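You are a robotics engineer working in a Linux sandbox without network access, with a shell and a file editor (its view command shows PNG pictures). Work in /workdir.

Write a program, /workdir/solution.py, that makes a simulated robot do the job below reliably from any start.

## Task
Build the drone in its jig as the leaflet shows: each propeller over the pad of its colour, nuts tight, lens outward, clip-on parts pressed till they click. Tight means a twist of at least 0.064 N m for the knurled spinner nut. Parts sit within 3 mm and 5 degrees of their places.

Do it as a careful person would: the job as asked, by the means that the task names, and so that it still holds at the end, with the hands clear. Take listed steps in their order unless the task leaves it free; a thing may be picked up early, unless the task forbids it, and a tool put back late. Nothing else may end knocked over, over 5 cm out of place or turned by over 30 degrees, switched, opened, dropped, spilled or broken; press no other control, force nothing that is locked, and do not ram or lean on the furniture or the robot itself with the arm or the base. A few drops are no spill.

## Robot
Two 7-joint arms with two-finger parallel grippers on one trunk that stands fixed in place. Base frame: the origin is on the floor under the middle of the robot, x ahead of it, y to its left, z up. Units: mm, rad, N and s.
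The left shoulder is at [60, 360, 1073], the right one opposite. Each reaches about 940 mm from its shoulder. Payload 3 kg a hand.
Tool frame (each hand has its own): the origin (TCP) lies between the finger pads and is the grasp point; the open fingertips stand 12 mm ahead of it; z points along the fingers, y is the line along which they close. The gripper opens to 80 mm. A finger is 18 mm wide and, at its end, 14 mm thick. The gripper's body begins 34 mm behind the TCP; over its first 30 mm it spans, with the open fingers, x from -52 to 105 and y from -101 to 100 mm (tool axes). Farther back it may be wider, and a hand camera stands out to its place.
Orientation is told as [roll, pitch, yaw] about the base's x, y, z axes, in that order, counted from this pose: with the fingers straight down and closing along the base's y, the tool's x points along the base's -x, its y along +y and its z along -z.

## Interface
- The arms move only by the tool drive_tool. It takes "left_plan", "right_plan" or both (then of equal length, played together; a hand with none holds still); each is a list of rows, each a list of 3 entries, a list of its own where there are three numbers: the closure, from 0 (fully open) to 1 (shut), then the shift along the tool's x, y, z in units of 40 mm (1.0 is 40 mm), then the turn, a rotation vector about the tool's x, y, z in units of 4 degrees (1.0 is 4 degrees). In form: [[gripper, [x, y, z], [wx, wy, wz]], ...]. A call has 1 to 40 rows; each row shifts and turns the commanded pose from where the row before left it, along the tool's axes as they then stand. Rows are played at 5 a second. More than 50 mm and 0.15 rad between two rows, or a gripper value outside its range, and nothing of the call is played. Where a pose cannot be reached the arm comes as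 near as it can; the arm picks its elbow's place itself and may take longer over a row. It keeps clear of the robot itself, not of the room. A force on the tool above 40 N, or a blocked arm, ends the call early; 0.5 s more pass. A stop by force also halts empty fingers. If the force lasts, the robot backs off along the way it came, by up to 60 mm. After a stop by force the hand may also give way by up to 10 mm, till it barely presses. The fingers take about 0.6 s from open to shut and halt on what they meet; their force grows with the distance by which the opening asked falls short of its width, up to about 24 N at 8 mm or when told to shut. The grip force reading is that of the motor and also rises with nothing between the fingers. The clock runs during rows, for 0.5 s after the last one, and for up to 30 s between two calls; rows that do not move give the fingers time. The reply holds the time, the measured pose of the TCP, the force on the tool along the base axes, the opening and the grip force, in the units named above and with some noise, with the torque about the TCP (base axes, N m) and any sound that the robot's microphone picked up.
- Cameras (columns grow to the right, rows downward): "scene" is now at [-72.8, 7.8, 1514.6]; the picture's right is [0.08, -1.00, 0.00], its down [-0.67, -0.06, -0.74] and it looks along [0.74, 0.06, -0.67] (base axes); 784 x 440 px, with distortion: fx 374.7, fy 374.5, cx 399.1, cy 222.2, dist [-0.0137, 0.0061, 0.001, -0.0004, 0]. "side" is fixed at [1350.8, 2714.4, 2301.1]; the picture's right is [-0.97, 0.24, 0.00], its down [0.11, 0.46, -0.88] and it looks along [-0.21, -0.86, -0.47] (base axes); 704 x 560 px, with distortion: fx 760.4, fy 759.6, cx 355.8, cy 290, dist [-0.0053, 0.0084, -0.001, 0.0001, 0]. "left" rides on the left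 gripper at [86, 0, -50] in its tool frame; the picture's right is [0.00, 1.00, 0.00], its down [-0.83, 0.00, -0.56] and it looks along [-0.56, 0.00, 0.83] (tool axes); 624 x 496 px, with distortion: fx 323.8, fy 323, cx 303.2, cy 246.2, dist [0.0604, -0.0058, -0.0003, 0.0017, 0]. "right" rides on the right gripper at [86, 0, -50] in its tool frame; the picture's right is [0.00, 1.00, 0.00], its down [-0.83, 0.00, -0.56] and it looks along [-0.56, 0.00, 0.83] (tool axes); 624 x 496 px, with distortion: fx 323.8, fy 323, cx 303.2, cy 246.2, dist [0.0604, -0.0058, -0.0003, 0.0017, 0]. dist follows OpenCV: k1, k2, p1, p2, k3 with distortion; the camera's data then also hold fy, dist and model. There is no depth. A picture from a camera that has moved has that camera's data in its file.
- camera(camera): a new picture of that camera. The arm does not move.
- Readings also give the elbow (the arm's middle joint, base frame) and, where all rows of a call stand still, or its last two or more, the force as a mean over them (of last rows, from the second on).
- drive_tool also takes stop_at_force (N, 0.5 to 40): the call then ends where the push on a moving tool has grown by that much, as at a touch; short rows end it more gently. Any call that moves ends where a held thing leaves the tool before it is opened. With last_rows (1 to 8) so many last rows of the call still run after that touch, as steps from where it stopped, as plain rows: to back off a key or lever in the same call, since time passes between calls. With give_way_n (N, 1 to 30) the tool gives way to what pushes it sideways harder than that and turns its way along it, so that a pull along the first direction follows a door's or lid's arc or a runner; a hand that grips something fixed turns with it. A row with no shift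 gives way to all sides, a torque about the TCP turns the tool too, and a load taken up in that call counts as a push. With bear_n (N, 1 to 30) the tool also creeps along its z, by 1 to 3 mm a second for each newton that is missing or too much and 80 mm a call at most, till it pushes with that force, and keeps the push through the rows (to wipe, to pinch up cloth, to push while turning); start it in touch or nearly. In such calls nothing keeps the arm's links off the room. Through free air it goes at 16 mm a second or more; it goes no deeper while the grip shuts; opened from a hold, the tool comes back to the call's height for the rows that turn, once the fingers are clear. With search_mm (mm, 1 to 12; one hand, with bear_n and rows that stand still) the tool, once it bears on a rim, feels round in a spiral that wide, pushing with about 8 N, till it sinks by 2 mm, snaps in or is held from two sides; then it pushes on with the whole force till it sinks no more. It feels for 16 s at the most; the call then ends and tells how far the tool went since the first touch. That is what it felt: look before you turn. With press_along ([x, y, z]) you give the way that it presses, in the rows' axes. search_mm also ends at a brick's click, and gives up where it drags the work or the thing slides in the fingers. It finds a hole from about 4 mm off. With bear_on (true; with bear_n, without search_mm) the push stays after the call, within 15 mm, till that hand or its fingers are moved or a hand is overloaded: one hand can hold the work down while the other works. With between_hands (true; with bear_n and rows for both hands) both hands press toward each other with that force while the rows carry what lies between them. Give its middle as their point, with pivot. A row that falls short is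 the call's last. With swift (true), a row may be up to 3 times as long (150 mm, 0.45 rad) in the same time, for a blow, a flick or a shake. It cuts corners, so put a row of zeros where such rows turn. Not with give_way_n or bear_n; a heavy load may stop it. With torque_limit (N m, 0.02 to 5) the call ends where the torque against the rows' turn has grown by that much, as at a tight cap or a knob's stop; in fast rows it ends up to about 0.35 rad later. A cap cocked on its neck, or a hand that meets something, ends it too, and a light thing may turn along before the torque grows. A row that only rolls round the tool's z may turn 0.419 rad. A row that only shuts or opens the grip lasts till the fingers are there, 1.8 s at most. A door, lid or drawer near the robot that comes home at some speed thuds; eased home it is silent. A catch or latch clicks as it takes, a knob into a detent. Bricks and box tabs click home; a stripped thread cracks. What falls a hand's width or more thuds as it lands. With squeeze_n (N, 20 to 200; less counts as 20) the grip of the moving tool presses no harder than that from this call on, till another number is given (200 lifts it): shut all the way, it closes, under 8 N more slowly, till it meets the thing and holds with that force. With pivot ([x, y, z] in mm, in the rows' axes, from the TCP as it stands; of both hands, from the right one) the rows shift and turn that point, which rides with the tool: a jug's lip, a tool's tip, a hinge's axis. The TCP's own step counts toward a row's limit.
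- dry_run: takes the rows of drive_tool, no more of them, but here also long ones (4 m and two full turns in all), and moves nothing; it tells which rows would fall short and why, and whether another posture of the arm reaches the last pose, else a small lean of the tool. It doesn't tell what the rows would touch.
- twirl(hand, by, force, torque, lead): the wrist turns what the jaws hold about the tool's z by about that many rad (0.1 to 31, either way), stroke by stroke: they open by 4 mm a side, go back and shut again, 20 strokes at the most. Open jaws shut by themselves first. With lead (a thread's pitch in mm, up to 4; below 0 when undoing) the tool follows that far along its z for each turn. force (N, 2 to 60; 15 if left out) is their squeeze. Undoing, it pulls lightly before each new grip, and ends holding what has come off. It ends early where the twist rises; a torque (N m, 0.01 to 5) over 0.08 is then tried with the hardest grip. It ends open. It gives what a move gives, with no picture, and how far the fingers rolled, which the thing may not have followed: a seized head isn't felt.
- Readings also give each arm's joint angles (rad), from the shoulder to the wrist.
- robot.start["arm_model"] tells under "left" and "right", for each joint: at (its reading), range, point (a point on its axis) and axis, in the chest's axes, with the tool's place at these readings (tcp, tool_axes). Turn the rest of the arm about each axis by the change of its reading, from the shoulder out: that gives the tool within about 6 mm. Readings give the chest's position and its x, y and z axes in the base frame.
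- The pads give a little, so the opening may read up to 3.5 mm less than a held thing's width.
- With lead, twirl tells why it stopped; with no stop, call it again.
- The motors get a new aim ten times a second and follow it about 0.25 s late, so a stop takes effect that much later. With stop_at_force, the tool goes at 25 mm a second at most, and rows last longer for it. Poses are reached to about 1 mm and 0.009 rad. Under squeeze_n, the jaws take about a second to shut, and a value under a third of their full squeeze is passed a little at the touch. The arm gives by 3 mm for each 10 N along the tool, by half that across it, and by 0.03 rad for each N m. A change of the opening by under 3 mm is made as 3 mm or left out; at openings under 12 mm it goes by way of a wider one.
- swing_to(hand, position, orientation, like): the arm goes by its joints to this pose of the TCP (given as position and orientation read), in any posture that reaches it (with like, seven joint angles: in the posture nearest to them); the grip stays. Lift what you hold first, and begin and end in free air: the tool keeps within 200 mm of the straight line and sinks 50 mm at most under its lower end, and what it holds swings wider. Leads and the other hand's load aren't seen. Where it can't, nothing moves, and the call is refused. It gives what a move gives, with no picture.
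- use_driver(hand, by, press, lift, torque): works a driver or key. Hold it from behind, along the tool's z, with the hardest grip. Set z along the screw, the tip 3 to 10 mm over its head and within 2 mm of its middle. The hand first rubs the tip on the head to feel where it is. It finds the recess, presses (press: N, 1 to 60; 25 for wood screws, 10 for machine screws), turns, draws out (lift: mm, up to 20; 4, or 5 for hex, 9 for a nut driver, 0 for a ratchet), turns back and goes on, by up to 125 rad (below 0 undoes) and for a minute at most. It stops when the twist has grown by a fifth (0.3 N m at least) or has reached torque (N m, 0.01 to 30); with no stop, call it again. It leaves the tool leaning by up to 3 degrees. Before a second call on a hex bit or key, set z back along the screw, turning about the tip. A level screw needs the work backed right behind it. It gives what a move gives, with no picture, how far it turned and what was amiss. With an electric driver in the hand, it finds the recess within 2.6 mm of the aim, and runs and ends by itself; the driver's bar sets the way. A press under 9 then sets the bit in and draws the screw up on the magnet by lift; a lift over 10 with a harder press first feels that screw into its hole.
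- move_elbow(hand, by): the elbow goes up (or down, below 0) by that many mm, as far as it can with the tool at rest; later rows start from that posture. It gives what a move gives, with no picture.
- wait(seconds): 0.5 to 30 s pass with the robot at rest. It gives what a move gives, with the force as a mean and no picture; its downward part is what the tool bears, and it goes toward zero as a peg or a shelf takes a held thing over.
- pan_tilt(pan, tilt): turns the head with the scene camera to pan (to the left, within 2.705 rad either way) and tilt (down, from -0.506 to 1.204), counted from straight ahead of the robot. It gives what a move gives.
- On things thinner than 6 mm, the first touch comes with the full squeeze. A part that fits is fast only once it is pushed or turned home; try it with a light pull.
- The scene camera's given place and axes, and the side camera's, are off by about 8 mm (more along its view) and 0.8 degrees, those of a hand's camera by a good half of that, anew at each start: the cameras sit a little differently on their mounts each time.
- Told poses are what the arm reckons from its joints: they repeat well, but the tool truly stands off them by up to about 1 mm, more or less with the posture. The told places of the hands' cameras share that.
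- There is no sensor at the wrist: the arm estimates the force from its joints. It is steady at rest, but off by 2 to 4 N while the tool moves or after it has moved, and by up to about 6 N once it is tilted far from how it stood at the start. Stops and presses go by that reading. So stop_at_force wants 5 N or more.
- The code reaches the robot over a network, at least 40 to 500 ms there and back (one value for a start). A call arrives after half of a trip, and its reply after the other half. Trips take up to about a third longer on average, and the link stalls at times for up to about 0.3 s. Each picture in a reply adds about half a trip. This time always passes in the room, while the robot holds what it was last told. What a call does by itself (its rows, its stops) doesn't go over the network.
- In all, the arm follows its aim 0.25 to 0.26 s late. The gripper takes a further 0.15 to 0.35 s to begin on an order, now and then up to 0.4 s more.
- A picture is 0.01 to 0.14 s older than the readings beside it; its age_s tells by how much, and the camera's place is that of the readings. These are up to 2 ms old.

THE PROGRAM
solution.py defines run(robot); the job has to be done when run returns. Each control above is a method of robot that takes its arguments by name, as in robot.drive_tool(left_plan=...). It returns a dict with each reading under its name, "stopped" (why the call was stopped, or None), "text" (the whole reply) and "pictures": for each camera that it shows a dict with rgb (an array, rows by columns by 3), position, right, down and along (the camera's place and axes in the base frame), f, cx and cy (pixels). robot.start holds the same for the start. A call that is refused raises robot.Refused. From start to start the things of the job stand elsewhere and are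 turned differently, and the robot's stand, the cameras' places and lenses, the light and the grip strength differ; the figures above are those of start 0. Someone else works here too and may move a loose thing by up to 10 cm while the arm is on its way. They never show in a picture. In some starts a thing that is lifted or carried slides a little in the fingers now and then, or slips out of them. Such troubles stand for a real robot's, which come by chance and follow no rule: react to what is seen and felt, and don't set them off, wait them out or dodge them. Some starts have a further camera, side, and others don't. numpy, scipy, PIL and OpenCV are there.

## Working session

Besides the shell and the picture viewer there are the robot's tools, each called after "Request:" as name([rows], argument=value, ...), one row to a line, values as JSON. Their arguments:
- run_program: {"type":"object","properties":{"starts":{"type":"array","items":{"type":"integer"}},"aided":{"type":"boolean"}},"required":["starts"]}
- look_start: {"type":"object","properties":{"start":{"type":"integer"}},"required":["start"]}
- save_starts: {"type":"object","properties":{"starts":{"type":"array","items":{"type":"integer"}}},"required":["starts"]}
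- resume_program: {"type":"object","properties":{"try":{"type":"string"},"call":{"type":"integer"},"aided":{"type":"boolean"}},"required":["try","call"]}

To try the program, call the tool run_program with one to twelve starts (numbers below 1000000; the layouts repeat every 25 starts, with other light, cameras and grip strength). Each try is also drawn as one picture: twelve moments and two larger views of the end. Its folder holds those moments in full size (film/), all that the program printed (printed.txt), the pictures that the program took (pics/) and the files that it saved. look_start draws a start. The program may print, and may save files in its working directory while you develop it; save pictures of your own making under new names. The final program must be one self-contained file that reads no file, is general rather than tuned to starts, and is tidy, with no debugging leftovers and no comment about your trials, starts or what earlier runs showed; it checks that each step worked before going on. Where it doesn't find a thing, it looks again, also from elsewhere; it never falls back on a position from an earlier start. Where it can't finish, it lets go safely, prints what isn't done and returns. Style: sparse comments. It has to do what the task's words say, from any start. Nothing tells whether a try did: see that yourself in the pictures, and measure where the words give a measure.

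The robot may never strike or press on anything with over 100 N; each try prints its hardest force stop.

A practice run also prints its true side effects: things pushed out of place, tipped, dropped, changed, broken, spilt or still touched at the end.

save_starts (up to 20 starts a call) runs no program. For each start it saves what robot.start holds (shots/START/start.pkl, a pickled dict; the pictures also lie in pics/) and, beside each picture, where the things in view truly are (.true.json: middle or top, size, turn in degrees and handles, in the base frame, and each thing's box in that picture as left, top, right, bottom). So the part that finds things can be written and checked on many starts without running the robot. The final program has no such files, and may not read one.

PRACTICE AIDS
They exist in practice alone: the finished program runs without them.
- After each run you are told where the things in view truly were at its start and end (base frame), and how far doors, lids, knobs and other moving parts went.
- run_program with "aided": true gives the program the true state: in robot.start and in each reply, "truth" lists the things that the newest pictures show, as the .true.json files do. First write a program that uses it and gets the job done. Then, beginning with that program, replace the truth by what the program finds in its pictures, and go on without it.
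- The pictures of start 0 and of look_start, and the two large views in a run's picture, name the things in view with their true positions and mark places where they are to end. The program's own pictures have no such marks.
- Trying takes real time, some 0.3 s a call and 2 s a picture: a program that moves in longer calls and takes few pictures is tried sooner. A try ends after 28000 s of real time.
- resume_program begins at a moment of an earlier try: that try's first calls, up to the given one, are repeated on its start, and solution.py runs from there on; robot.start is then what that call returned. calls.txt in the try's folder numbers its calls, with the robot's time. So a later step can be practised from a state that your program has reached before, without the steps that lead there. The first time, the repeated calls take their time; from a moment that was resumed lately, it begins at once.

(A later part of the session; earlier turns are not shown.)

Request:
run_program(starts=[14,15,16,17,18,19,20,21,22,23,24,25])

```text
start 14: the program ran to its end; ended at 1356 s after 637 calls; force stops 0; side effects: none; picture: runs/021_start14/film.png
truly, at the start (base frame, mm): motor middle [658.0, -139.0, 757.0], turned -92.0 degrees; propeller middle [676.0, 409.0, 760.0], turned -102.0 degrees; motor middle [655.0, -204.0, 757.0], turned -92.0 degrees; propeller middle [744.0, 395.0, 760.0], turned -102.0 degrees; motor middle [723.0, -142.0, 757.0], turned -92.0 degrees; propeller middle [813.0, 380.0, 760.0], turned -102.0 degrees; motor middle [720.0, -207.0, 757.0], turned -92.0 degrees; propeller middle [881.0, 366.0, 760.0], turned -102.0 degrees; power board middle [798.0, -145.0, 752.0], turned -92.0 degrees; flight board middle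 [795.0, -219.0, 752.0], turned -92.0 degrees; knurled spinner nut middle [655.0, 309.0, 758.0], turned -102.0 degrees; knurled spinner nut middle [723.0, 295.0, 758.0], turned -102.0 degrees; knurled spinner nut middle [792.0, 281.0, 758.0], turned -102.0 degrees; knurled spinner nut middle [860.0, 266.0, 758.0], turned -102.0 degrees; nose camera middle [653.0, -274.0, 758.0], turned -92.0 degrees; canopy middle [882.0, -151.0, 767.0], turned -92.0 degrees
truly, at the end (base frame, mm): motor middle [856.0, 157.0, 791.0], turned -133.0 degrees; propeller middle [854.0, -33.0, 805.0], turned 90.0 degrees; motor middle [686.0, 158.0, 791.0], turned -45.0 degrees; propeller middle [684.0, -32.0, 805.0], turned -92.0 degrees; motor middle [855.0, -33.0, 791.0], turned -46.0 degrees; propeller middle [855.0, 157.0, 805.0], turned 90.0 degrees; motor middle [684.0, -32.0, 791.0], turned -77.0 degrees; propeller middle [686.0, 158.0, 805.0], turned -88.0 degrees; knurled spinner nut middle [684.0, -32.0, 821.0], turned -152.0 degrees; knurled spinner nut middle [854.0, -33.0, 821.0], turned 148.0 degrees; knurled spinner nut middle [856.0, 157.0, 821.0], turned 148.0 degrees; knurled spinner nut middle [686.0, 158.0, 821.0], turned -133.0 degrees; nose camera middle [699.0, 63.0, 793.0], turned -90.0 degrees; canopy middle [754.0, 63.0, 802.0], turned -91.0 degrees; flight battery middle [820.0, 62.0, 796.0], turned -90.0 degrees; position puck middle [754.0, 63.0, 821.0], turned -32.0 degrees
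[628] The drone is built.

start 15: the program ran to its end; ended at 1543 s after 621 calls; force stops 1, the hardest at 48 N; side effects: none; picture: runs/021_start15/film.png
truly, at the start (base frame, mm): motor middle [588.0, -148.0, 757.0], turned -89.0 degrees; propeller middle [667.0, 371.0, 760.0], turned -82.0 degrees; motor middle [589.0, -213.0, 757.0], turned -89.0 degrees; propeller middle [736.0, 380.0, 760.0], turned -82.0 degrees; motor middle [653.0, -147.0, 757.0], turned -89.0 degrees; propeller middle [805.0, 390.0, 760.0], turned -82.0 degrees; motor middle [654.0, -212.0, 757.0], turned -89.0 degrees; propeller middle [875.0, 399.0, 760.0], turned -82.0 degrees; power board middle [728.0, -146.0, 752.0], turned -89.0 degrees; flight board middle [729.0, -221.0, 752.0], turned -89.0 degrees; knurled spinner nut middle [680.0, 270.0, 758.0], turned -82.0 degrees; knurled spinner nut middle [750.0, 279.0, 758.0], turned -82.0 degrees; knurled spinner nut middle [819.0, 289.0, 758.0], turned -82.0 degrees; knurled spinner nut middle [889.0, 298.0, 758.0], turned -82.0 degrees; nose camera middle [590.0, -283.0, 758.0], turned -89.0 degrees; canopy middle [813.0, -148.0, 767.0], turned -89.0 degrees
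truly, at the end (base frame, mm): motor middle [855.0, -33.0, 791.0], turned -9.0 degrees; propeller middle [855.0, -33.0, 805.0], turned 91.0 degrees; motor middle [856.0, 157.0, 791.0], turned -61.0 degrees; propeller middle [686.0, -33.0, 805.0], turned -88.0 degrees; motor middle [686.0, 157.0, 791.0], turned -50.0 degrees; propeller middle [856.0, 157.0, 805.0], turned 91.0 degrees; motor middle [686.0, -33.0, 791.0], turned -67.0 degrees; propeller middle [686.0, 158.0, 805.0], turned -90.0 degrees; knurled spinner nut middle [856.0, 157.0, 822.0], turned 161.0 degrees; knurled spinner nut middle [855.0, -33.0, 821.0], turned 168.0 degrees; knurled spinner nut middle [685.0, -33.0, 821.0], turned 155.0 degrees; knurled spinner nut middle [686.0, 157.0, 821.0], turned -51.0 degrees; nose camera middle [700.0, 62.0, 793.0], turned -90.0 degrees; canopy middle [754.0, 62.0, 802.0], turned -90.0 degrees; flight battery middle [820.0, 62.0, 797.0], turned -90.0 degrees; position puck middle [754.0, 62.0, 821.0], turned -9.0 degrees
[49] the flight board is not where it was.
[394] turning the far left nut was stopped: stopped in row 10 (left hand): the force on the tool passed its limit at 48 N (the readings are from after the stop); the commanded pose is now the measured one.
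[619] The drone is built.

start 16: the program ran to its end; ended at 1048 s after 606 calls; force stops 0; side effects: none; picture: runs/021_start16/film.png
truly, at the start (base frame, mm): motor middle [611.0, -119.0, 757.0], turned -87.0 degrees; propeller middle [637.0, 379.0, 760.0], turned -101.0 degrees; motor middle [615.0, -184.0, 757.0], turned -87.0 degrees; propeller middle [706.0, 366.0, 760.0], turned -101.0 degrees; motor middle [676.0, -115.0, 757.0], turned -87.0 degrees; propeller middle [775.0, 352.0, 760.0], turned -101.0 degrees; motor middle [680.0, -180.0, 757.0], turned -87.0 degrees; propeller middle [843.0, 339.0, 760.0], turned -101.0 degrees; power board middle [751.0, -111.0, 752.0], turned -87.0 degrees; flight board middle [756.0, -186.0, 752.0], turned -87.0 degrees; knurled spinner nut middle [618.0, 279.0, 758.0], turned -101.0 degrees; knurled spinner nut middle [686.0, 266.0, 758.0], turned -101.0 degrees; knurled spinner nut middle [755.0, 252.0, 758.0], turned -101.0 degrees; knurled spinner nut middle [824.0, 239.0, 758.0], turned -101.0 degrees; nose camera middle [620.0, -254.0, 758.0], turned -87.0 degrees; canopy middle [836.0, -109.0, 767.0], turned -87.0 degrees
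truly, at the end (base frame, mm): motor middle [685.0, -32.0, 791.0], turned -77.0 degrees; propeller middle [637.0, 379.0, 760.0], turned -101.0 degrees; motor middle [856.0, 157.0, 791.0], turned -56.0 degrees; propeller middle [601.0, -38.0, 746.0], turned -130.0 degrees; motor middle [686.0, 158.0, 791.0], turned -34.0 degrees; propeller middle [856.0, 157.0, 805.0], turned -160.0 degrees; motor middle [854.0, -33.0, 791.0], turned -27.0 degrees; propeller middle [843.0, 339.0, 760.0], turned -101.0 degrees; knurled spinner nut middle [618.0, 279.0, 758.0], turned -101.0 degrees; knurled spinner nut middle [686.0, 266.0, 758.0], turned -101.0 degrees; knurled spinner nut middle [755.0, 252.0, 758.0], turned -101.0 degrees; knurled spinner nut middle [824.0, 239.0, 758.0], turned -101.0 degrees; nose camera middle [699.0, 63.0, 793.0], turned -90.0 degrees; canopy middle [754.0, 63.0, 802.0], turned -90.0 degrees; flight battery middle [820.0, 62.0, 796.0], turned -90.0 degrees; position puck middle [699.0, -251.0, 754.0], turned -87.0 degrees
[260] the far left propeller is not on its seat.
[321] the far left propeller does not go on.
[391] the far left propeller does not go on.
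[459] the far left propeller does not go on.
[528] the far left propeller does not go on.
[595] the far left propeller does not go on.
[595] Not done: install far left propeller, install far right propeller, install near right propeller, install near left propeller, install far left nut, install far right nut, install near right nut, install near left nut, tighten far left nut, tighten far right nut, tighten near right nut, tighten near left nut, install antenna, install puck

start 17: the program ran to its end; ended at 1022 s after 428 calls; force stops 0; side effects: none; picture: runs/021_start17/film.png
truly, at the start (base frame, mm): motor middle [651.0, -148.0, 757.0], turned -85.0 degrees; propeller middle [626.0, 381.0, 760.0], turned -84.0 degrees; motor middle [657.0, -213.0, 757.0], turned -85.0 degrees; propeller middle [696.0, 388.0, 760.0], turned -84.0 degrees; motor middle [716.0, -143.0, 757.0], turned -85.0 degrees; propeller middle [766.0, 396.0, 760.0], turned -84.0 degrees; motor middle [722.0, -207.0, 757.0], turned -85.0 degrees; propeller middle [835.0, 404.0, 760.0], turned -84.0 degrees; power board middle [791.0, -136.0, 752.0], turned -85.0 degrees; flight board middle [797.0, -211.0, 752.0], turned -85.0 degrees; knurled spinner nut middle [638.0, 279.0, 758.0], turned -84.0 degrees; knurled spinner nut middle [707.0, 287.0, 758.0], turned -84.0 degrees; knurled spinner nut middle [777.0, 295.0, 758.0], turned -84.0 degrees; knurled spinner nut middle [847.0, 303.0, 758.0], turned -84.0 degrees; nose camera middle [663.0, -283.0, 758.0], turned -85.0 degrees; canopy middle [876.0, -131.0, 767.0], turned -85.0 degrees
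truly, at the end (base frame, mm): motor middle [855.0, 158.0, 791.0], turned -35.0 degrees; propeller middle [855.0, -32.0, 805.0], turned 150.0 degrees; motor middle [686.0, -32.0, 791.0], turned -65.0 degrees; propeller middle [855.0, 157.0, 805.0], turned 151.0 degrees; motor middle [686.0, 158.0, 791.0], turned -36.0 degrees; propeller middle [777.0, 396.0, 756.0], turned -86.0 degrees; motor middle [855.0, -32.0, 791.0], turned -25.0 degrees; propeller middle [835.0, 404.0, 760.0], turned -84.0 degrees; knurled spinner nut middle [638.0, 279.0, 758.0], turned -84.0 degrees; knurled spinner nut middle [708.0, 287.0, 758.0], turned -84.0 degrees; knurled spinner nut middle [777.0, 295.0, 758.0], turned -84.0 degrees; knurled spinner nut middle [847.0, 303.0, 758.0], turned -84.0 degrees; nose camera middle [700.0, 63.0, 793.0], turned -90.0 degrees; canopy middle [754.0, 63.0, 802.0], turned -89.0 degrees; flight battery middle [820.0, 63.0, 796.0], turned -90.0 degrees; position puck middle [743.0, -278.0, 754.0], turned -85.0 degrees
[230] the left arm was stopped: stopped in row 5 (left hand): the held thing left the tool; the commanded pose is now the measured one.
[345] no teal propeller is to be seen.
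[389] no teal propeller is to be seen.
[426] the teal propeller is out of reach.
[427] the teal propeller is out of reach.
[427] the teal propeller is out of reach.
[427] the teal propeller is out of reach.
[427] Not done: install near right propeller, install near left propeller, install far left nut, install far right nut, install near right nut, install near left nut, tighten far left nut, tighten far right nut, tighten near right nut, tighten near left nut, install antenna, install puck

start 18: the program ran to its end; ended at 1504 s after 644 calls; force stops 0; side effects: none; picture: runs/021_start18/film.png
truly, at the start (base frame, mm): motor middle [628.0, -136.0, 757.0], turned -83.0 degrees; propeller middle [651.0, 381.0, 760.0], turned -101.0 degrees; motor middle [636.0, -201.0, 757.0], turned -83.0 degrees; propeller middle [719.0, 367.0, 760.0], turned -101.0 degrees; motor middle [693.0, -129.0, 757.0], turned -83.0 degrees; propeller middle [788.0, 353.0, 760.0], turned -101.0 degrees; motor middle [700.0, -194.0, 757.0], turned -83.0 degrees; propeller middle [857.0, 339.0, 760.0], turned -101.0 degrees; power board middle [767.0, -121.0, 752.0], turned -83.0 degrees; flight board middle [776.0, -195.0, 752.0], turned -83.0 degrees; knurled spinner nut middle [631.0, 281.0, 758.0], turned -101.0 degrees; knurled spinner nut middle [699.0, 267.0, 758.0], turned -101.0 degrees; knurled spinner nut middle [768.0, 253.0, 758.0], turned -101.0 degrees; knurled spinner nut middle [836.0, 239.0, 758.0], turned -101.0 degrees; nose camera middle [644.0, -270.0, 758.0], turned -83.0 degrees; canopy middle [852.0, -114.0, 767.0], turned -83.0 degrees
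truly, at the end (base frame, mm): motor middle [684.0, -32.0, 791.0], turned -75.0 degrees; propeller middle [854.0, -33.0, 805.0], turned 91.0 degrees; motor middle [856.0, 156.0, 791.0], turned -54.0 degrees; propeller middle [856.0, 156.0, 805.0], turned -93.0 degrees; motor middle [686.0, 158.0, 791.0], turned -53.0 degrees; propeller middle [684.0, -32.0, 805.0], turned -93.0 degrees; motor middle [854.0, -34.0, 791.0], turned -23.0 degrees; propeller middle [686.0, 158.0, 805.0], turned 85.0 degrees; knurled spinner nut middle [855.0, -33.0, 821.0], turned -151.0 degrees; knurled spinner nut middle [856.0, 157.0, 821.0], turned -163.0 degrees; knurled spinner nut middle [685.0, -32.0, 821.0], turned 168.0 degrees; knurled spinner nut middle [686.0, 158.0, 821.0], turned 180.0 degrees; nose camera middle [699.0, 62.0, 793.0], turned -90.0 degrees; canopy middle [754.0, 62.0, 802.0], turned -91.0 degrees; flight battery middle [820.0, 62.0, 796.0], turned -90.0 degrees; position puck middle [754.0, 62.0, 821.0], turned -23.0 degrees
[635] The drone is built.

start 19: the program ran to its end; ended at 509 s after 147 calls; force stops 0; side effects: none; picture: runs/021_start19/film.png
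truly, at the start (base frame, mm): motor middle [604.0, -108.0, 757.0], turned -92.0 degrees; propeller middle [676.0, 328.0, 760.0], turned -86.0 degrees; motor middle [601.0, -173.0, 757.0], turned -92.0 degrees; propeller middle [746.0, 332.0, 760.0], turned -86.0 degrees; motor middle [669.0, -111.0, 757.0], turned -92.0 degrees; propeller middle [816.0, 337.0, 760.0], turned -86.0 degrees; motor middle [666.0, -176.0, 757.0], turned -92.0 degrees; propeller middle [886.0, 341.0, 760.0], turned -86.0 degrees; power board middle [744.0, -114.0, 752.0], turned -92.0 degrees; flight board middle [741.0, -189.0, 752.0], turned -92.0 degrees; knurled spinner nut middle [683.0, 226.0, 758.0], turned -86.0 degrees; knurled spinner nut middle [753.0, 230.0, 758.0], turned -86.0 degrees; knurled spinner nut middle [822.0, 235.0, 758.0], turned -86.0 degrees; knurled spinner nut middle [892.0, 239.0, 758.0], turned -86.0 degrees; nose camera middle [599.0, -243.0, 758.0], turned -92.0 degrees; canopy middle [829.0, -121.0, 767.0], turned -92.0 degrees
truly, at the end (base frame, mm): motor middle [604.0, -108.0, 757.0], turned -92.0 degrees; propeller middle [676.0, 328.0, 760.0], turned -86.0 degrees; motor middle [601.0, -173.0, 757.0], turned -92.0 degrees; propeller middle [746.0, 332.0, 760.0], turned -86.0 degrees; motor middle [669.0, -111.0, 757.0], turned -92.0 degrees; propeller middle [816.0, 337.0, 760.0], turned -86.0 degrees; motor middle [666.0, -176.0, 757.0], turned -92.0 degrees; propeller middle [886.0, 341.0, 760.0], turned -86.0 degrees; power board middle [755.0, 63.0, 786.0], turned -90.0 degrees; flight board middle [753.0, 63.0, 794.0], turned -90.0 degrees; knurled spinner nut middle [683.0, 226.0, 758.0], turned -86.0 degrees; knurled spinner nut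 middle [753.0, 230.0, 758.0], turned -86.0 degrees; knurled spinner nut middle [822.0, 235.0, 758.0], turned -86.0 degrees; knurled spinner nut middle [892.0, 239.0, 758.0], turned -86.0 degrees; nose camera middle [699.0, 63.0, 793.0], turned -90.0 degrees; canopy middle [784.0, -120.0, 767.0], turned -86.0 degrees
[93] the right arm was stopped: stopped in row 5 (right hand): the held thing left the tool; the commanded pose is now the measured one.
[146] the canopy is out of reach.
[146] the canopy is out of reach.
[146] the canopy is out of reach.
[146] the canopy is out of reach.
[146] the canopy is out of reach.
[146] Not done: install canopy, install battery, install far left motor, install far right motor, install near right motor, install near left motor, install far left propeller, install far right propeller, install near right propeller, install near left propeller, install far left nut, install far right nut, install near right nut, install near left nut, tighten far left nut, tighten far right nut, tighten near right nut, tighten near left nut, install antenna, install puck

start 20: the program ran to its end; ended at 1914 s after 686 calls; force stops 0; side effects: none; picture: runs/021_start20/film.png
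truly, at the start (base frame, mm): motor middle [655.0, -102.0, 757.0], turned -100.0 degrees; propeller middle [655.0, 335.0, 760.0], turned -86.0 degrees; motor middle [644.0, -166.0, 757.0], turned -100.0 degrees; propeller middle [725.0, 340.0, 760.0], turned -86.0 degrees; motor middle [719.0, -113.0, 757.0], turned -100.0 degrees; propeller middle [794.0, 344.0, 760.0], turned -86.0 degrees; motor middle [708.0, -177.0, 757.0], turned -100.0 degrees; propeller middle [864.0, 348.0, 760.0], turned -86.0 degrees; power board middle [793.0, -126.0, 752.0], turned -100.0 degrees; flight board middle [780.0, -200.0, 752.0], turned -100.0 degrees; knurled spinner nut middle [661.0, 233.0, 758.0], turned -86.0 degrees; knurled spinner nut middle [731.0, 238.0, 758.0], turned -86.0 degrees; knurled spinner nut middle [801.0, 242.0, 758.0], turned -86.0 degrees; knurled spinner nut middle [871.0, 247.0, 758.0], turned -86.0 degrees; nose camera middle [632.0, -235.0, 758.0], turned -100.0 degrees; canopy middle [876.0, -143.0, 767.0], turned -100.0 degrees
truly, at the end (base frame, mm): motor middle [686.0, 158.0, 791.0], turned -123.0 degrees; propeller middle [854.0, -34.0, 805.0], turned 91.0 degrees; motor middle [856.0, 156.0, 791.0], turned -79.0 degrees; propeller middle [685.0, -32.0, 805.0], turned -93.0 degrees; motor middle [684.0, -32.0, 791.0], turned -50.0 degrees; propeller middle [856.0, 156.0, 805.0], turned -94.0 degrees; motor middle [854.0, -34.0, 791.0], turned -51.0 degrees; propeller middle [685.0, 158.0, 805.0], turned -90.0 degrees; power board middle [754.0, 62.0, 786.0], turned -91.0 degrees; flight board middle [754.0, 62.0, 794.0], turned -91.0 degrees; knurled spinner nut middle [854.0, -33.0, 821.0], turned -22.0 degrees; knurled spinner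 nut middle [684.0, -32.0, 821.0], turned -177.0 degrees; knurled spinner nut middle [856.0, 156.0, 821.0], turned -175.0 degrees; knurled spinner nut middle [686.0, 158.0, 821.0], turned 4.0 degrees; nose camera middle [699.0, 63.0, 793.0], turned -90.0 degrees; canopy middle [754.0, 62.0, 802.0], turned -91.0 degrees
[302] the left arm was stopped: stopped in row 3 (left hand): the held thing left the tool; the commanded pose is now the measured one.
[677] The drone is built.

start 21: the program ran to its end; ended at 1407 s after 586 calls; force stops 0; side effects: none; picture: runs/021_start21/film.png
truly, at the start (base frame, mm): motor middle [619.0, -151.0, 757.0], turned -82.0 degrees; propeller middle [635.0, 366.0, 760.0], turned -94.0 degrees; motor middle [628.0, -215.0, 757.0], turned -82.0 degrees; propeller middle [705.0, 361.0, 760.0], turned -94.0 degrees; motor middle [683.0, -142.0, 757.0], turned -82.0 degrees; propeller middle [774.0, 357.0, 760.0], turned -94.0 degrees; motor middle [692.0, -206.0, 757.0], turned -82.0 degrees; propeller middle [844.0, 352.0, 760.0], turned -94.0 degrees; power board middle [758.0, -132.0, 752.0], turned -82.0 degrees; flight board middle [768.0, -206.0, 752.0], turned -82.0 degrees; knurled spinner nut middle [628.0, 264.0, 758.0], turned -94.0 degrees; knurled spinner nut middle [698.0, 260.0, 758.0], turned -94.0 degrees; knurled spinner nut middle [768.0, 255.0, 758.0], turned -94.0 degrees; knurled spinner nut middle [838.0, 250.0, 758.0], turned -94.0 degrees; nose camera middle [638.0, -285.0, 758.0], turned -82.0 degrees; canopy middle [842.0, -123.0, 767.0], turned -82.0 degrees
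truly, at the end (base frame, mm): motor middle [856.0, -33.0, 791.0], turned 46.0 degrees; propeller middle [856.0, -32.0, 805.0], turned -54.0 degrees; motor middle [855.0, 157.0, 791.0], turned -40.0 degrees; propeller middle [686.0, -33.0, 805.0], turned -94.0 degrees; motor middle [686.0, 157.0, 791.0], turned -56.0 degrees; propeller middle [855.0, 157.0, 805.0], turned -84.0 degrees; motor middle [686.0, -33.0, 791.0], turned -51.0 degrees; propeller middle [685.0, 157.0, 805.0], turned 92.0 degrees; knurled spinner nut middle [855.0, -33.0, 821.0], turned -143.0 degrees; knurled spinner nut middle [685.0, -33.0, 821.0], turned -170.0 degrees; knurled spinner nut middle [855.0, 157.0, 821.0], turned 178.0 degrees; knurled spinner nut middle [685.0, 157.0, 821.0], turned -168.0 degrees; nose camera middle [699.0, 62.0, 793.0], turned -90.0 degrees; canopy middle [754.0, 62.0, 802.0], turned -90.0 degrees; flight battery middle [820.0, 62.0, 797.0], turned -90.0 degrees; position puck middle [754.0, 62.0, 821.0], turned -12.0 degrees
[584] The drone is built.

start 22: the program ran to its end; ended at 385 s after 282 calls; force stops 0; side effects: none; picture: runs/021_start22/film.png
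truly, at the start (base frame, mm): motor middle [645.0, -159.0, 757.0], turned -88.0 degrees; propeller middle [658.0, 400.0, 760.0], turned -102.0 degrees; motor middle [647.0, -224.0, 757.0], turned -88.0 degrees; propeller middle [726.0, 385.0, 760.0], turned -102.0 degrees; motor middle [710.0, -157.0, 757.0], turned -88.0 degrees; propeller middle [795.0, 371.0, 760.0], turned -102.0 degrees; motor middle [712.0, -222.0, 757.0], turned -88.0 degrees; propeller middle [863.0, 357.0, 760.0], turned -102.0 degrees; power board middle [785.0, -155.0, 752.0], turned -88.0 degrees; flight board middle [787.0, -230.0, 752.0], turned -88.0 degrees; knurled spinner nut middle [637.0, 300.0, 758.0], turned -102.0 degrees; knurled spinner nut middle [705.0, 286.0, 758.0], turned -102.0 degrees; knurled spinner nut middle [774.0, 271.0, 758.0], turned -102.0 degrees; knurled spinner nut middle [843.0, 257.0, 758.0], turned -102.0 degrees; nose camera middle [649.0, -294.0, 758.0], turned -88.0 degrees; canopy middle [870.0, -156.0, 767.0], turned -88.0 degrees
truly, at the end (base frame, mm): motor middle [645.0, -159.0, 757.0], turned -88.0 degrees; propeller middle [658.0, 400.0, 760.0], turned -102.0 degrees; motor middle [647.0, -224.0, 757.0], turned -88.0 degrees; propeller middle [726.0, 385.0, 760.0], turned -102.0 degrees; motor middle [710.0, -157.0, 757.0], turned -88.0 degrees; propeller middle [795.0, 371.0, 760.0], turned -102.0 degrees; motor middle [712.0, -222.0, 757.0], turned -88.0 degrees; propeller middle [863.0, 357.0, 760.0], turned -102.0 degrees; knurled spinner nut middle [637.0, 300.0, 758.0], turned -102.0 degrees; knurled spinner nut middle [705.0, 286.0, 758.0], turned -102.0 degrees; knurled spinner nut middle [774.0, 271.0, 758.0], turned -102.0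 degrees; knurled spinner nut middle [843.0, 257.0, 758.0], turned -102.0 degrees; nose camera middle [700.0, 63.0, 793.0], turned -90.0 degrees; canopy middle [754.0, 63.0, 802.0], turned -90.0 degrees; flight battery middle [821.0, 63.0, 796.0], turned -90.0 degrees; position puck middle [728.0, -294.0, 754.0], turned -88.0 degrees
[177] the battery does not go home.
[197] the battery does not go home.
[218] the battery does not go home.
[239] the battery does not go home.
[259] the battery does not go home.
[280] the battery does not go home.
[280] Not done: install battery, install far left motor, install far right motor, install near right motor, install near left motor, install far left propeller, install far right propeller, install near right propeller, install near left propeller, install far left nut, install far right nut, install near right nut, install near left nut, tighten far left nut, tighten far right nut, tighten near right nut, tighten near left nut, install antenna, install puck

start 23: the program ran to its end; ended at 1644 s after 628 calls; force stops 0; side effects: none; picture: runs/021_start23/film.png
truly, at the start (base frame, mm): motor middle [654.0, -125.0, 757.0], turned -87.0 degrees; propeller middle [611.0, 398.0, 760.0], turned -86.0 degrees; motor middle [657.0, -190.0, 757.0], turned -87.0 degrees; propeller middle [680.0, 403.0, 760.0], turned -86.0 degrees; motor middle [718.0, -121.0, 757.0], turned -87.0 degrees; propeller middle [750.0, 408.0, 760.0], turned -86.0 degrees; motor middle [722.0, -186.0, 757.0], turned -87.0 degrees; propeller middle [820.0, 414.0, 760.0], turned -86.0 degrees; power board middle [793.0, -117.0, 752.0], turned -87.0 degrees; flight board middle [797.0, -192.0, 752.0], turned -87.0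 degrees; knurled spinner nut middle [618.0, 296.0, 758.0], turned -86.0 degrees; knurled spinner nut middle [688.0, 301.0, 758.0], turned -86.0 degrees; knurled spinner nut middle [758.0, 307.0, 758.0], turned -86.0 degrees; knurled spinner nut middle [828.0, 312.0, 758.0], turned -86.0 degrees; nose camera middle [661.0, -260.0, 758.0], turned -87.0 degrees; canopy middle [878.0, -116.0, 767.0], turned -87.0 degrees
truly, at the end (base frame, mm): motor middle [685.0, 158.0, 791.0], turned -124.0 degrees; propeller middle [854.0, -33.0, 805.0], turned 92.0 degrees; motor middle [854.0, -33.0, 791.0], turned -27.0 degrees; propeller middle [685.0, -33.0, 805.0], turned -93.0 degrees; motor middle [855.0, 157.0, 791.0], turned -68.0 degrees; propeller middle [855.0, 157.0, 805.0], turned 91.0 degrees; motor middle [685.0, -33.0, 791.0], turned -68.0 degrees; propeller middle [685.0, 157.0, 805.0], turned 93.0 degrees; knurled spinner nut middle [855.0, 157.0, 821.0], turned 164.0 degrees; knurled spinner nut middle [685.0, 157.0, 821.0], turned -95.0 degrees; knurled spinner nut middle [855.0, -33.0, 821.0], turned 155.0 degrees; knurled spinner nut middle [685.0, -33.0, 821.0], turned -116.0 degrees; nose camera middle [699.0, 62.0, 793.0], turned -90.0 degrees; canopy middle [754.0, 62.0, 802.0], turned -90.0 degrees; flight battery middle [820.0, 62.0, 796.0], turned -91.0 degrees; position puck middle [754.0, 62.0, 821.0], turned -27.0 degrees
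[49] the flight board is not where it was.
[626] The drone is built.

start 24: the program ran to its end; ended at 1600 s after 613 calls; force stops 0; side effects: none; picture: runs/021_start24/film.png
truly, at the start (base frame, mm): motor middle [609.0, -117.0, 757.0], turned -88.0 degrees; propeller middle [646.0, 367.0, 760.0], turned -99.0 degrees; motor middle [611.0, -182.0, 757.0], turned -88.0 degrees; propeller middle [715.0, 356.0, 760.0], turned -99.0 degrees; motor middle [674.0, -115.0, 757.0], turned -88.0 degrees; propeller middle [784.0, 345.0, 760.0], turned -99.0 degrees; motor middle [676.0, -180.0, 757.0], turned -88.0 degrees; propeller middle [853.0, 333.0, 760.0], turned -99.0 degrees; power board middle [749.0, -112.0, 752.0], turned -88.0 degrees; flight board middle [751.0, -187.0, 752.0], turned -88.0 degrees; knurled spinner nut middle [630.0, 267.0, 758.0], turned -99.0 degrees; knurled spinner nut middle [699.0, 255.0, 758.0], turned -99.0 degrees; knurled spinner nut middle [768.0, 244.0, 758.0], turned -99.0 degrees; knurled spinner nut middle [837.0, 232.0, 758.0], turned -99.0 degrees; nose camera middle [613.0, -252.0, 758.0], turned -88.0 degrees; canopy middle [834.0, -112.0, 767.0], turned -88.0 degrees
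truly, at the end (base frame, mm): motor middle [854.0, -33.0, 791.0], turned -38.0 degrees; propeller middle [854.0, -33.0, 805.0], turned 91.0 degrees; motor middle [855.0, 157.0, 791.0], turned -47.0 degrees; propeller middle [685.0, -33.0, 805.0], turned -92.0 degrees; motor middle [685.0, 157.0, 791.0], turned -124.0 degrees; propeller middle [855.0, 157.0, 805.0], turned -91.0 degrees; motor middle [685.0, -34.0, 791.0], turned -65.0 degrees; propeller middle [684.0, 157.0, 805.0], turned 93.0 degrees; knurled spinner nut middle [855.0, 157.0, 821.0], turned -179.0 degrees; knurled spinner nut middle [855.0, -33.0, 821.0], turned -30.0 degrees; knurled spinner nut middle [685.0, -33.0, 821.0], turned 161.0 degrees; knurled spinner nut middle [685.0, 157.0, 821.0], turned 171.0 degrees; nose camera middle [699.0, 62.0, 793.0], turned -90.0 degrees; canopy middle [754.0, 62.0, 802.0], turned -90.0 degrees; flight battery middle [820.0, 62.0, 796.0], turned -90.0 degrees; position puck middle [754.0, 62.0, 821.0], turned -18.0 degrees
[128] the battery is not where it was.
[611] The drone is built.

start 25: the program ran to its end; ended at 1488 s after 626 calls; force stops 0; side effects: none; picture: runs/021_start25/film.png
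truly, at the start (base frame, mm): motor middle [673.0, -139.0, 757.0], turned -83.0 degrees; propeller middle [626.0, 396.0, 760.0], turned -98.0 degrees; motor middle [680.0, -203.0, 757.0], turned -83.0 degrees; propeller middle [696.0, 386.0, 760.0], turned -98.0 degrees; motor middle [737.0, -131.0, 757.0], turned -83.0 degrees; propeller middle [765.0, 377.0, 760.0], turned -98.0 degrees; motor middle [745.0, -196.0, 757.0], turned -83.0 degrees; propeller middle [834.0, 367.0, 760.0], turned -98.0 degrees; power board middle [812.0, -122.0, 752.0], turned -83.0 degrees; flight board middle [820.0, -197.0, 752.0], turned -83.0 degrees; knurled spinner nut middle [613.0, 294.0, 758.0], turned -98.0 degrees; knurled spinner nut middle [682.0, 285.0, 758.0], turned -98.0 degrees; knurled spinner nut middle [751.0, 276.0, 758.0], turned -98.0 degrees; knurled spinner nut middle [821.0, 266.0, 758.0], turned -98.0 degrees; nose camera middle [689.0, -273.0, 758.0], turned -83.0 degrees; canopy middle [896.0, -115.0, 767.0], turned -83.0 degrees
truly, at the end (base frame, mm): motor middle [856.0, 157.0, 791.0], turned -40.0 degrees; propeller middle [856.0, -32.0, 805.0], turned 90.0 degrees; motor middle [686.0, 157.0, 791.0], turned -6.0 degrees; propeller middle [685.0, -33.0, 805.0], turned -93.0 degrees; motor middle [856.0, -33.0, 791.0], turned -12.0 degrees; propeller middle [856.0, 157.0, 805.0], turned -93.0 degrees; motor middle [686.0, -32.0, 791.0], turned -63.0 degrees; propeller middle [686.0, 158.0, 805.0], turned 89.0 degrees; knurled spinner nut middle [856.0, 158.0, 821.0], turned 143.0 degrees; knurled spinner nut middle [685.0, -32.0, 821.0], turned 173.0 degrees; knurled spinner nut middle [855.0, -32.0, 821.0], turned 162.0 degrees; knurled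 spinner nut middle [686.0, 158.0, 821.0], turned -168.0 degrees; nose camera middle [700.0, 63.0, 793.0], turned -90.0 degrees; canopy middle [754.0, 63.0, 802.0], turned -90.0 degrees; flight battery middle [820.0, 63.0, 797.0], turned -90.0 degrees; position puck middle [754.0, 63.0, 821.0], turned -33.0 degrees
[624] The drone is built.
```

```bash
cd /workdir && cp -r src old/src_021; grep -h -E "forced|TWIRL" runs/021_*/log.txt | cut -c1-330; echo; sed -n '/== install battery/,$p' runs/021_start22/log.txt | cut -c1-220 | head -40
```

```text
[ 549   1153]   forced [  7.86   9.06 109.95    inf    inf    inf    inf    inf    inf   9.52   8.2 ]
[ 634   1350] TWIRL the twist at the wrist rose to the torque asked for clock: 1349.5
[ 554   1273]   forced [  7.84   9.03 109.94    inf    inf    inf    inf    inf    inf   9.54   8.22]
[ 641   1497] TWIRL the twist at the wrist rose to the torque asked for clock: 1496.9
[ 600   1674]   forced [  7.86   9.06 109.95    inf    inf    inf    inf    inf    inf   9.49   8.17]
[ 683   1906] TWIRL the twist at the wrist rose to the torque asked for clock: 1905.9

[ 107    172] == install battery real 210 cpu 19
[ 107    172]  take antenna right cost 7.5 w15.7 [ 848.65 -296.61  747.98] az-0 t8 W679 b46 r-175 s1 -> az20 t8 W584 b31 r-158 s5
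[ 114    184]   took w 15.1 grip 28.1
[ 116    189]   load [ 0.35  0.31  0.12  0.27 -0.07 -0.01] [0.89, 0.89]
[ 119    192]   lower True off [ 0.64 -0.03  1.13] F [1.  0.6 3.1]
[ 123    196]   set aside az20 t8 W582 b34 r-158 s5
[ 123    196]  take battery right cost 17.3 w33.5 [ 871.71 -233.4   748.76] az1 t27 W647 b15 r-162 s13 -> az-0 t27 W700 b36 r-132 s24
[ 126    202]   follow battery [ 871.71 -233.4   748.76] [0.09 0.25 0.03 0.   0.01 0.09] 0.63 
[ 130    207]   took w 33.7 grip 28.1
[ 132    211]   load [-0.11 -0.09 -0.51 -0.03  0.28 -0.13] [0.86, 0.88]
[ 132    211]   frame [770.55  62.78 781.63] -0.05 [0.86, 0.86]
[ 132    211]   sight [ 0.2   0.41 19.09 -0.18  0.18 -0.09] F [-0.4  1.7 -0.2] w 33.7
[ 136    216]   lower False off [-0.08  0.12  3.59] F [1.8 1.5 2.1]
[ 153    231]     ! drive_tool None snap
[ 153    231]   press False 818.3/5 818.2/6 817.4/8 816.4/9 815.8/12 815.0/12 813.0/14 813.0/15 813.0/17 813.0/20 813.0/23 813.0/26 813.0/29 812.9/30 812.8/34 812.3/35 812.2/3
[ 156    234]   frame [770.73  62.82 781.64] -0.05 [0.75, 0.75]
[ 156    234]   gauge battery [-0.02  0.07  3.85  0.    0.    0.09] 0.59
[ 156    234]  PRESS_HOME battery
[ 174    261]   press False 825.3/3 825.2/6 824.9/8 824.3/10 823.9/12 823.9/15 823.9/18 823.9/20 823.9/23 823.9/26 823.9/28 823.9/31 823.9/33 824.1/2
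[ 177    264]   frame [770.49  62.66 781.36] 0.1 [0.89, 0.89]
[ 177    264]   gauge battery [ 0.18 -0.04  1.21  0.    0.   -0.7 ] 0.61
[ 177    264] PRINT the battery does not go home.
[ 177    264]  RECOVER [('left', array([826.5,  62.6, 843.4]), 50.0, array([ 0.2 ,  1.07,  0.29,  1.09, -0.42,  0.76, -2.74])), ('right', array([ 428.9, -479.1, 1020.4]), 47.8, array([-0.37, -0.43,  0.06,  2.65,  0.03,  
[ 178    266]  PRESS_HOME battery
[ 194    283]   press False 824.0/3 824.0/6 824.0/8 823.9/11 823.9/14 823.9/17 823.9/19 823.9/22 823.9/25 823.9/28 823.9/30 823.9/32 824.1/1
[ 197    286]   frame [770.51  62.76 781.42] 0.08 [0.87, 0.87]
[ 197    286]   gauge battery [ 0.13 -0.02  1.15  0.    0.   -0.76] 0.61
[ 197    286] PRINT the battery does not go home.
[ 197    286]  RECOVER [('left', array([825.8,  62.1, 844.2]), 50.0, array([ 0.19,  1.07,  0.3 ,  1.1 , -0.43,  0.74, -2.74])), ('right', array([ 428.9, -479.1, 1020.4]), 47.8, array([-0.37, -0.43,  0.06,  2.65,  0.03,  
[ 198    288]  PRESS_HOME battery
[ 215    307]   press False 824.0/4 823.9/7 823.9/9 823.9/12 823.9/15 823.9/17 823.9/20 823.9/23 823.9/25 823.9/28 823.9/30 823.9/33 823.9/36 824.0/1
[ 218    309]   frame [770.86  62.74 781.27] 0.06 [0.88, 0.89]
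[ 218    309]   gauge battery [ 0.11 -0.08  1.17  0.    0.   -0.81] 0.61
[ 218    309] PRINT the battery does not go home.
[ 218    309]  RECOVER [('left', array([824.8,  62. , 844. ]), 49.5, array([ 0.18,  1.07,  0.31,  1.09, -0.44,  0.76, -2.75])), ('right', array([ 428.9, -479.1, 1020.4]), 47.8, array([-0.37, -0.43,  0.06,  2.65,  0.03,  
[ 219    311]  PRESS_HOME battery
[ 236    330]   press False 823.9/3 823.9/6 823.8/8 823.8/11 823.8/14 823.8/17 823.8/19 823.8/22 823.8/25 823.8/27 823.8/29 823.8/32 823.8/35 824.0/0
[ 239    333]   frame [770.62  63.03 781.14] 0.16 [0.87, 0.87]
[ 239    333]   gauge battery [ 0.13 -0.08  1.18  0.    0.   -0.81] 0.59
[ 239    333] PRINT the battery does not go home.
```

```bash
cd /workdir && grep -E "PRINT|CRASH|FAILED|second|Trace" /tmp/m13.txt | cut -c1-150 | head -40; sed -n '/== install far left propeller/,$p' runs/021_start16/log.txt | cut -c1-200 | head -50
```

```text
[  38     70] PRINT practice drop.
[  50     96]   second nose camera 0.6 [-89.85 -67.35 -39.14] yaw -2 tilt 0.0
[  50     96] PRINT the nose camera is out of reach.
[  51     98] PRINT the nose camera is out of reach.
[  51     98] PRINT the nose camera is out of reach.
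[  51     98] FAILED nose camera
[  60    114] PRINT practice drop.
[  66    123]   second battery 0.76 [  20.43 -222.44  -33.59] yaw 24 tilt 0.0
[ 115    206] PRINT practice drop.
[ 121    215]   second motor 0.73 [-114.69 -232.39  -33.74] yaw 1 tilt 0.0
[ 149    259] PRINT practice drop.
[ 156    275]   second motor 0.62 [-160.84 -167.77  -33.15] yaw 0 tilt 0.0
[ 184    320] PRINT practice drop.
[ 253    452] PRINT practice drop.
[ 259    461]   second nut 0.65 [-75.93 178.06 -32.8 ] yaw 0 tilt 0.0
[ 263    468]   second teal propeller 0.55 [-67.3   86.7  -39.28] yaw 23 tilt 0.0
[ 288    508] PRINT practice drop.
[ 293    516]   second antenna 0.68 [  21.2  -309.45  -33.8 ] yaw 0 tilt 0.0
[ 235    453] == install far left propeller real 628 cpu 31
[ 235    453]  take teal propeller left cost 12.5 w14 [774.59 352.   755.33] az79 t21 W631 b44 r-75 s31 -> az20 t21 W682 b38 r-130 s20
[ 238    461]   follow teal propeller [774.59 352.   755.33] [ 0.33 -0.17 -0.46 -0.   -0.   -0.04] 0.62 
[ 242    468]   took w 12.7 grip 33.0
[ 244    472]   load [-0.01 -0.   -0.03 -0.06  0.19 -0.04] [0.98, 0.98]
[ 244    472]   frame [770.93  61.23 781.5 ] -0.02 [0.67, 0.67]
[ 244    472]   sight [ 0.07  0.15 28.96 -0.18  0.05  0.05] F [ 0.8 -1.   3. ] w 12.7
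[ 249    480]   lower False off [ 0.22 -0.57  7.95] F [-2.2 -0.2  2.8]
[ 250    480]   load [-0.05 -0.01 -0.08 -0.08  0.23 -0.04] [0.94, 0.94]
[ 250    480]   frame [770.88  60.86 781.37] -0.01 [0.58, 0.58]
[ 250    480]   sight [ 0.47 -0.92  8.21  0.3  -0.03  0.15] F [-2.2 -0.2  2.8] w 12.7
[ 253    485]   load [-0.02 -0.   -0.03 -0.07  0.22 -0.05] [0.97, 0.97]
[ 253    485]   frame [770.75  60.99 781.48] -0.05 [0.64, 0.64]
[ 253    485]   sight [ 0.17 -0.16 29.27 -0.17 -0.27  0.06] F [ 1.1 -0.5  2.2] w 12.7
[ 257    492]   lower True off [-0.14  0.62  0.26] F [-0.1 -1.   2.4]
[ 260    495]   frame [770.95  61.33 781.17] -0.09 [0.6, 0.61]
[ 260    495] PRINT the far left propeller is not on its seat.
[ 260    495]  RECOVER [('left', array([854.1, 155.4, 837.1]), 31.9, array([ 0.27,  1.04,  0.01,  1.13, -0.36,  0.7 , -2.27])), ('right', array([ 429.1, -479.4, 1018.9]), 42.1, array([-0.72, -0.46,  0
[ 261    498]  take teal propeller left cost 12.5 w14 [706.8  365.22 755.15] az79 t21 W567 b36 r-68 s37 -> az20 t21 W683 b39 r-130 s20
[ 264    503]   follow teal propeller [706.8  365.22 755.15] [-0.65  0.25 -0.29 -0.   -0.    0.04] 0.6 
[ 268    510]   took w 13.0 grip 33.0
[ 270    514]   load [-0.21 -0.1  -0.33 -0.14  0.27  7.44] [0.28, 0.9]
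[ 270    514]   frame [770.79  60.89 781.29] -0.11 [0.63, 0.63]
[ 270    514]   sight [ 0.2  -0.04 28.47 -0.32  0.41  7.46] F [-0.1 -1.2  0.4] w 12.7
[ 272    517]   load [-0.34 -0.1  -0.48 -0.1   0.37  7.56] [0.27, 0.91]
[ 272    517]   frame [770.88  61.26 781.23] -0.1 [0.64, 0.64]
[ 272    517]   sight [ 0.19  0.13 28.72  0.27  0.05 -0.05] F [ 1.1 -0.8  2. ] w 12.7
[ 277    525]   lower False off [ 0.32 -0.33  8.07] F [-1.4 -0.6  3.7]
[ 278    525]   load [-0.23  0.03 -0.39 -0.08  0.29  7.52] [0.28, 0.96]
[ 278    525]   frame [770.53  60.96 781.29] -0.04 [0.56, 0.56]
[ 278    525]   sight [ 0.47  0.26  8.4   0.26  0.08 -0.03] F [-1.4 -0.6  3.7] w 12.7
[ 281    530]   load [ 0.28  0.02  0.21  0.05 -0.16  7.37] [0.25, 0.86]
[ 281    530]   frame [770.51  61.23 781.64] -0.16 [0.62, 0.61]
[ 281    530]   sight [ 0.17  0.22 30.2  -0.08 -0.54 -0.28] F [-1.4 -0.4  1.4] w 12.7
[ 286    539]   lower False off [ 0.94 -0.04  8.23] F [-2.1 -0.4  4.7]
[ 287    539]   load [-0.21 -0.02 -0.36 -0.07  0.25  7.76] [0.26, 0.93]
[ 287    539]   frame [770.54  61.36 781.4 ] -0.22 [0.59, 0.59]
[ 287    539]   sight [ 0.64 -0.01  8.32 -0.3   0.38  0.15] F [-2.1 -0.4  4.7] w 12.7
[ 290    544]   load [-0.06 -0.05 -0.18  0.01  0.01  7.7 ] [0.27, 0.89]
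[ 290    544]   frame [770.56  61.4  781.67] -0.25 [0.63, 0.63]
[ 290    544]   sight [ 0.9   0.04 29.7  -0.08 -0.24  0.27] F [-1.2  0.2  0. ] w 12.7
[ 294    551]   lower False off [-0.63  0.15 13.52] F [-3.3  0.9  0.2]
[ 295    551]   load [-0.25 -0.05 -0.28 -0.1   0.44  8.1 ] [0.32, 0.98]
[ 295    551]   frame [770.45  61.74 781.6 ] -0.36 [0.62, 0.62]
[ 295    551]   sight [ 0.75  0.13 13.99 -0.25  0.42  0.06] F [-3.3  0.9  0.2] w 12.7
[ 298    556]   load [ 0.84  0.06  0.99  0.13 -0.4   7.64] [0.29, 0.67]
[ 298    556]   frame [770.65  61.48 781.53] -0.32 [0.62, 0.62]
[ 298    556]   sight [ 1.12  0.33 30.96  0.58 -0.45 -0.13] F [-0.5  0.5  1.6] w 12.7
[ 302    563]   lower False off [ 0.67 -0.52 17.21] F [-0.9 -0.6  3.8]
[ 303    563]   load [-0.07  0.   -0.06 -0.11  0.42  8.08] [0.3, 0.93]
```

```bash
cd /workdir && for s in 14 15 16 17 18 20 21 23 24 25; do echo "-- $s"; sed -n '/== install battery/,/== install far left motor/p' runs/021_start$s/log.txt | grep -E "take battery|lower|snap|press|gauge" | cut -c14-190; done
```

```text
-- 14
   lower True off [-0.38 -0.03  0.69] F [1.5 1.1 2.3]
  take battery right cost 16.7 w33.5 [ 879.38 -229.02  748.03] az-2 t27 W656 b17 r-154 s17 -> az-0 t27 W699 b36 r-132 s24
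   lower True off [-0.05 -0.37  3.26] F [ 0.3 -0.2  2.4]
     ! drive_tool None snap
   press True 816.8/5 815.5/7 815.0/9 814.6/10 812.0/10 812.0/-1
   gauge battery [ 0.36 -0.1   4.59  0.    0.   -0.38] 0.58
   press True 825.5/0 825.4/3 825.2/6 824.8/8 824.3/10 824.3/12 824.3/15 824.3/17 824.3/20 824.3/22 824.3/25 824.3/28 824.3/30 824.3/33 824.4/0
   gauge battery [ 0.14  0.01  1.22  0.    0.   -0.61] 0.58
-- 15
  take battery right cost 14.1 w33.5 [ 813.87 -224.71  748.31] az-179 t0 W704 b59 r9 s0 -> az40 t0 W594 b37 r-183 s0
   lower True off [0.24 0.26 1.28] F [2.3 1.8 3.4]
  take battery left cost 10.9 w33.5 [609.29  62.56 742.36] az-140 t15 W570 b43 r50 s20 -> az0 t15 W685 b41 r-152 s9
   lower True off [0.32 0.36 3.27] F [-2.6  0.8  4.7]
     ! drive_tool None snap
   press True 812.0/6 811.6/8 811.0/9 808.9/8 808.8/-1
   gauge battery [-0.02 -0.06  2.18  0.    0.    0.37] 0.67
-- 16
   lower True off [0.02 0.59 1.08] F [ 0.9 -0.2  2.6]
  take battery right cost 12.6 w33.5 [ 840.76 -186.38  748.73] az3 t15 W672 b34 r-167 s4 -> az-20 t15 W619 b35 r-98 s23
   lower True off [0.02 0.07 1.34] F [3.5 1.3 3. ]
  take battery left cost 13.3 w33.5 [595.18 116.8  743.12] az-20 t8 W475 b13 r-174 s2 -> az0 t8 W697 b51 r-156 s4
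   lower True off [-0.09 -0.62  3.1 ] F [-2.8 -0.4  4.9]
     ! drive_tool None snap
   press True 810.8/7 809.7/8 808.9/10 807.3/9 807.0/-1
   gauge battery [-0.03 -0.13  2.08  0.    0.    0.7 ] 0.7
-- 17
   lower True off [ 0.42 -0.42  0.98] F [0.  0.1 2.4]
  take battery right cost 16.6 w33.5 [ 882.48 -208.53  748.86] az5 t27 W660 b17 r-167 s8 -> az-0 t27 W700 b36 r-132 s24
   lower False off [ 0.23 -0.38  3.92] F [ 0.1 -0.3 -1.3]
     ! drive_tool None snap
   press True 817.8/2 817.6/5 817.2/7 816.0/9 815.8/10 815.2/12 812.2/11 812.2/-1
   gauge battery [-0.09  0.06  0.92  0.    0.   -0.39] 0.71
-- 18
   lower True off [ 0.42 -0.04  1.49] F [-0.3 -1.7  5.6]
  take battery right cost 17.3 w33.5 [ 860.86 -191.03  748.85] az6 t27 W643 b14 r-166 s10 -> az-0 t27 W699 b36 r-132 s24
   lower False off [0.9  0.11 4.07] F [3.  0.3 0.6]
   lower False off [ 0.19 -0.05  3.81] F [ 2.1 -0.2 -0.1]
   press False 818.5/3 818.4/4 818.2/6 817.8/9 816.8/11 816.0/12 814.5/12 812.9/13 812.9/16 812.9/19 812.9/21 812.9/24 812.8/26 812.8/29 812.7/32 812.5/33 812.4/-2
   gauge battery [-0.74  0.05  3.43  0.    0.   -0.12] 0.66
     ! drive_tool None snap
   press True 826.3/4 826.3/6 826.2/9 825.9/11 824.6/12 824.5/2
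   gauge battery [ 0.09 -0.25  1.63  0.    0.   -0.06] 0.69
-- 20
   lower True off [ 0.42 -0.13  1.23] F [-0.4 -1.9  4. ]
  take battery right cost 16.3 w33.5 [ 862.64 -220.45  748.42] az-10 t27 W648 b19 r-135 s29 -> az-0 t27 W699 b36 r-132 s24
   lower True off [-0.16  0.03  2.94] F [-2.1 -0.1  5.3]
     ! drive_tool None snap
   press True 815.3/7 815.0/10 813.6/10 812.0/10 812.0/3
   gauge battery [ 0.41 -0.07  2.92  0.    0.   -0.04] 0.67
   press True 824.6/2 824.6/5 824.3/8 824.3/10 824.3/13 824.3/16 824.3/18 824.3/22 824.3/23 824.3/26 824.3/29 824.3/31 824.3/34 824.4/2
   gauge battery [ 0.26 -0.15  1.62  0.    0.   -0.01] 0.52
-- 21
   lower True off [ 0.05 -0.03  1.76] F [-0.1 -0.6  3.8]
  take battery right cost 18.5 w33.5 [ 852.99 -199.7   748.84] az8 t27 W642 b14 r-170 s7 -> az-0 t27 W706 b38 r-134 s22
   lower True off [0.49 0.41 3.12] F [-0.8 -0.7  4.1]
     ! drive_tool None snap
   press True 821.4/5 820.5/8 819.0/9 818.3/10 818.1/0
   gauge battery [-0.2   0.07  2.4   0.    0.   -0.5 ] 0.73
-- 23
   lower True off [-0.03  0.25  1.18] F [1.  2.  3.1]
  take battery right cost 16.3 w33.5 [ 882.63 -193.55  748.84] az3 t27 W664 b18 r-161 s12 -> az-0 t27 W699 b36 r-132 s24
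   lower True off [-0.1   0.1   3.49] F [-2.6 -1.1  6.5]
     ! drive_tool None snap
   press True 817.8/9 817.5/12 816.4/12 816.0/15 815.2/17 812.7/16 812.7/2
   gauge battery [ 0.06  0.    3.89  0.    0.   -0.26] 0.66
   press True 825.4/1 825.4/4 825.4/7 825.3/9 825.1/11 824.3/13 824.3/15 824.3/18 824.2/22 824.2/24 824.2/27 824.2/30 824.2/32 824.2/35 824.6/-1
   gauge battery [ 0.05 -0.08  0.96  0.    0.   -0.76] 0.62
-- 24
   lower True off [0.42 0.21 1.35] F [-1.2  1.6  3. ]
  take battery right cost 18.8 w33.5 [ 835.94 -189.3   748.51] az2 t27 W631 b13 r-153 s20 -> az-0 t27 W706 b38 r-134 s22
  take battery left cost 16.8 w33.5 [ 746.8  -153.43  748.57] az3 t27 W704 b40 r-117 s29 -> az-0 t27 W642 b21 r-135 s28
   lower True off [-0.28 -0.32  3.32] F [-1.2  0.5  2. ]
     ! drive_tool None snap
   press True 816.0/4 814.9/6 814.4/9 813.8/10 811.8/12 811.8/0
   gauge battery [ 0.36 -0.15  4.8   0.    0.   -0.16] 0.56
   press True 825.0/-1 824.7/2 824.6/6 824.6/7 824.3/9 823.9/12 823.9/14 823.9/17 823.9/20 823.9/22 823.9/25 823.9/27 823.9/30 823.9/33 824.0/-0
   gauge battery [ 0.2   0.06  1.43  0.    0.   -0.67] 0.52
-- 25
   lower True off [ 0.01 -0.12  1.71] F [-0.5 -1.3  1.6]
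  take battery right cost 15.2 w33.5 [ 905.4  -192.29  748.53] az7 t27 W685 b22 r-171 s6 -> az-0 t27 W699 b36 r-132 s24
   lower False off [0.53 0.35 4.52] F [-1.  -1.7  0. ]
   lower False off [ 0.09 -0.47  3.7 ] F [-1.2 -0.7 -1. ]
   press False 818.6/2 818.4/4 818.1/5 817.9/8 816.5/9 816.4/10 815.3/13 813.2/12 813.1/14 813.1/17 813.1/19 813.1/22 813.0/24 813.0/27 812.9/30 812.9/33 812.9/-2
   gauge battery [-0.12 -0.09  4.05  0.    0.    0.15] 0.5
     ! drive_tool None snap
   press True 826.3/4 826.3/6 826.2/9 826.2/2
   gauge battery [-0.03 -0.43  2.6   0.    0.    0.15] 0.54
```

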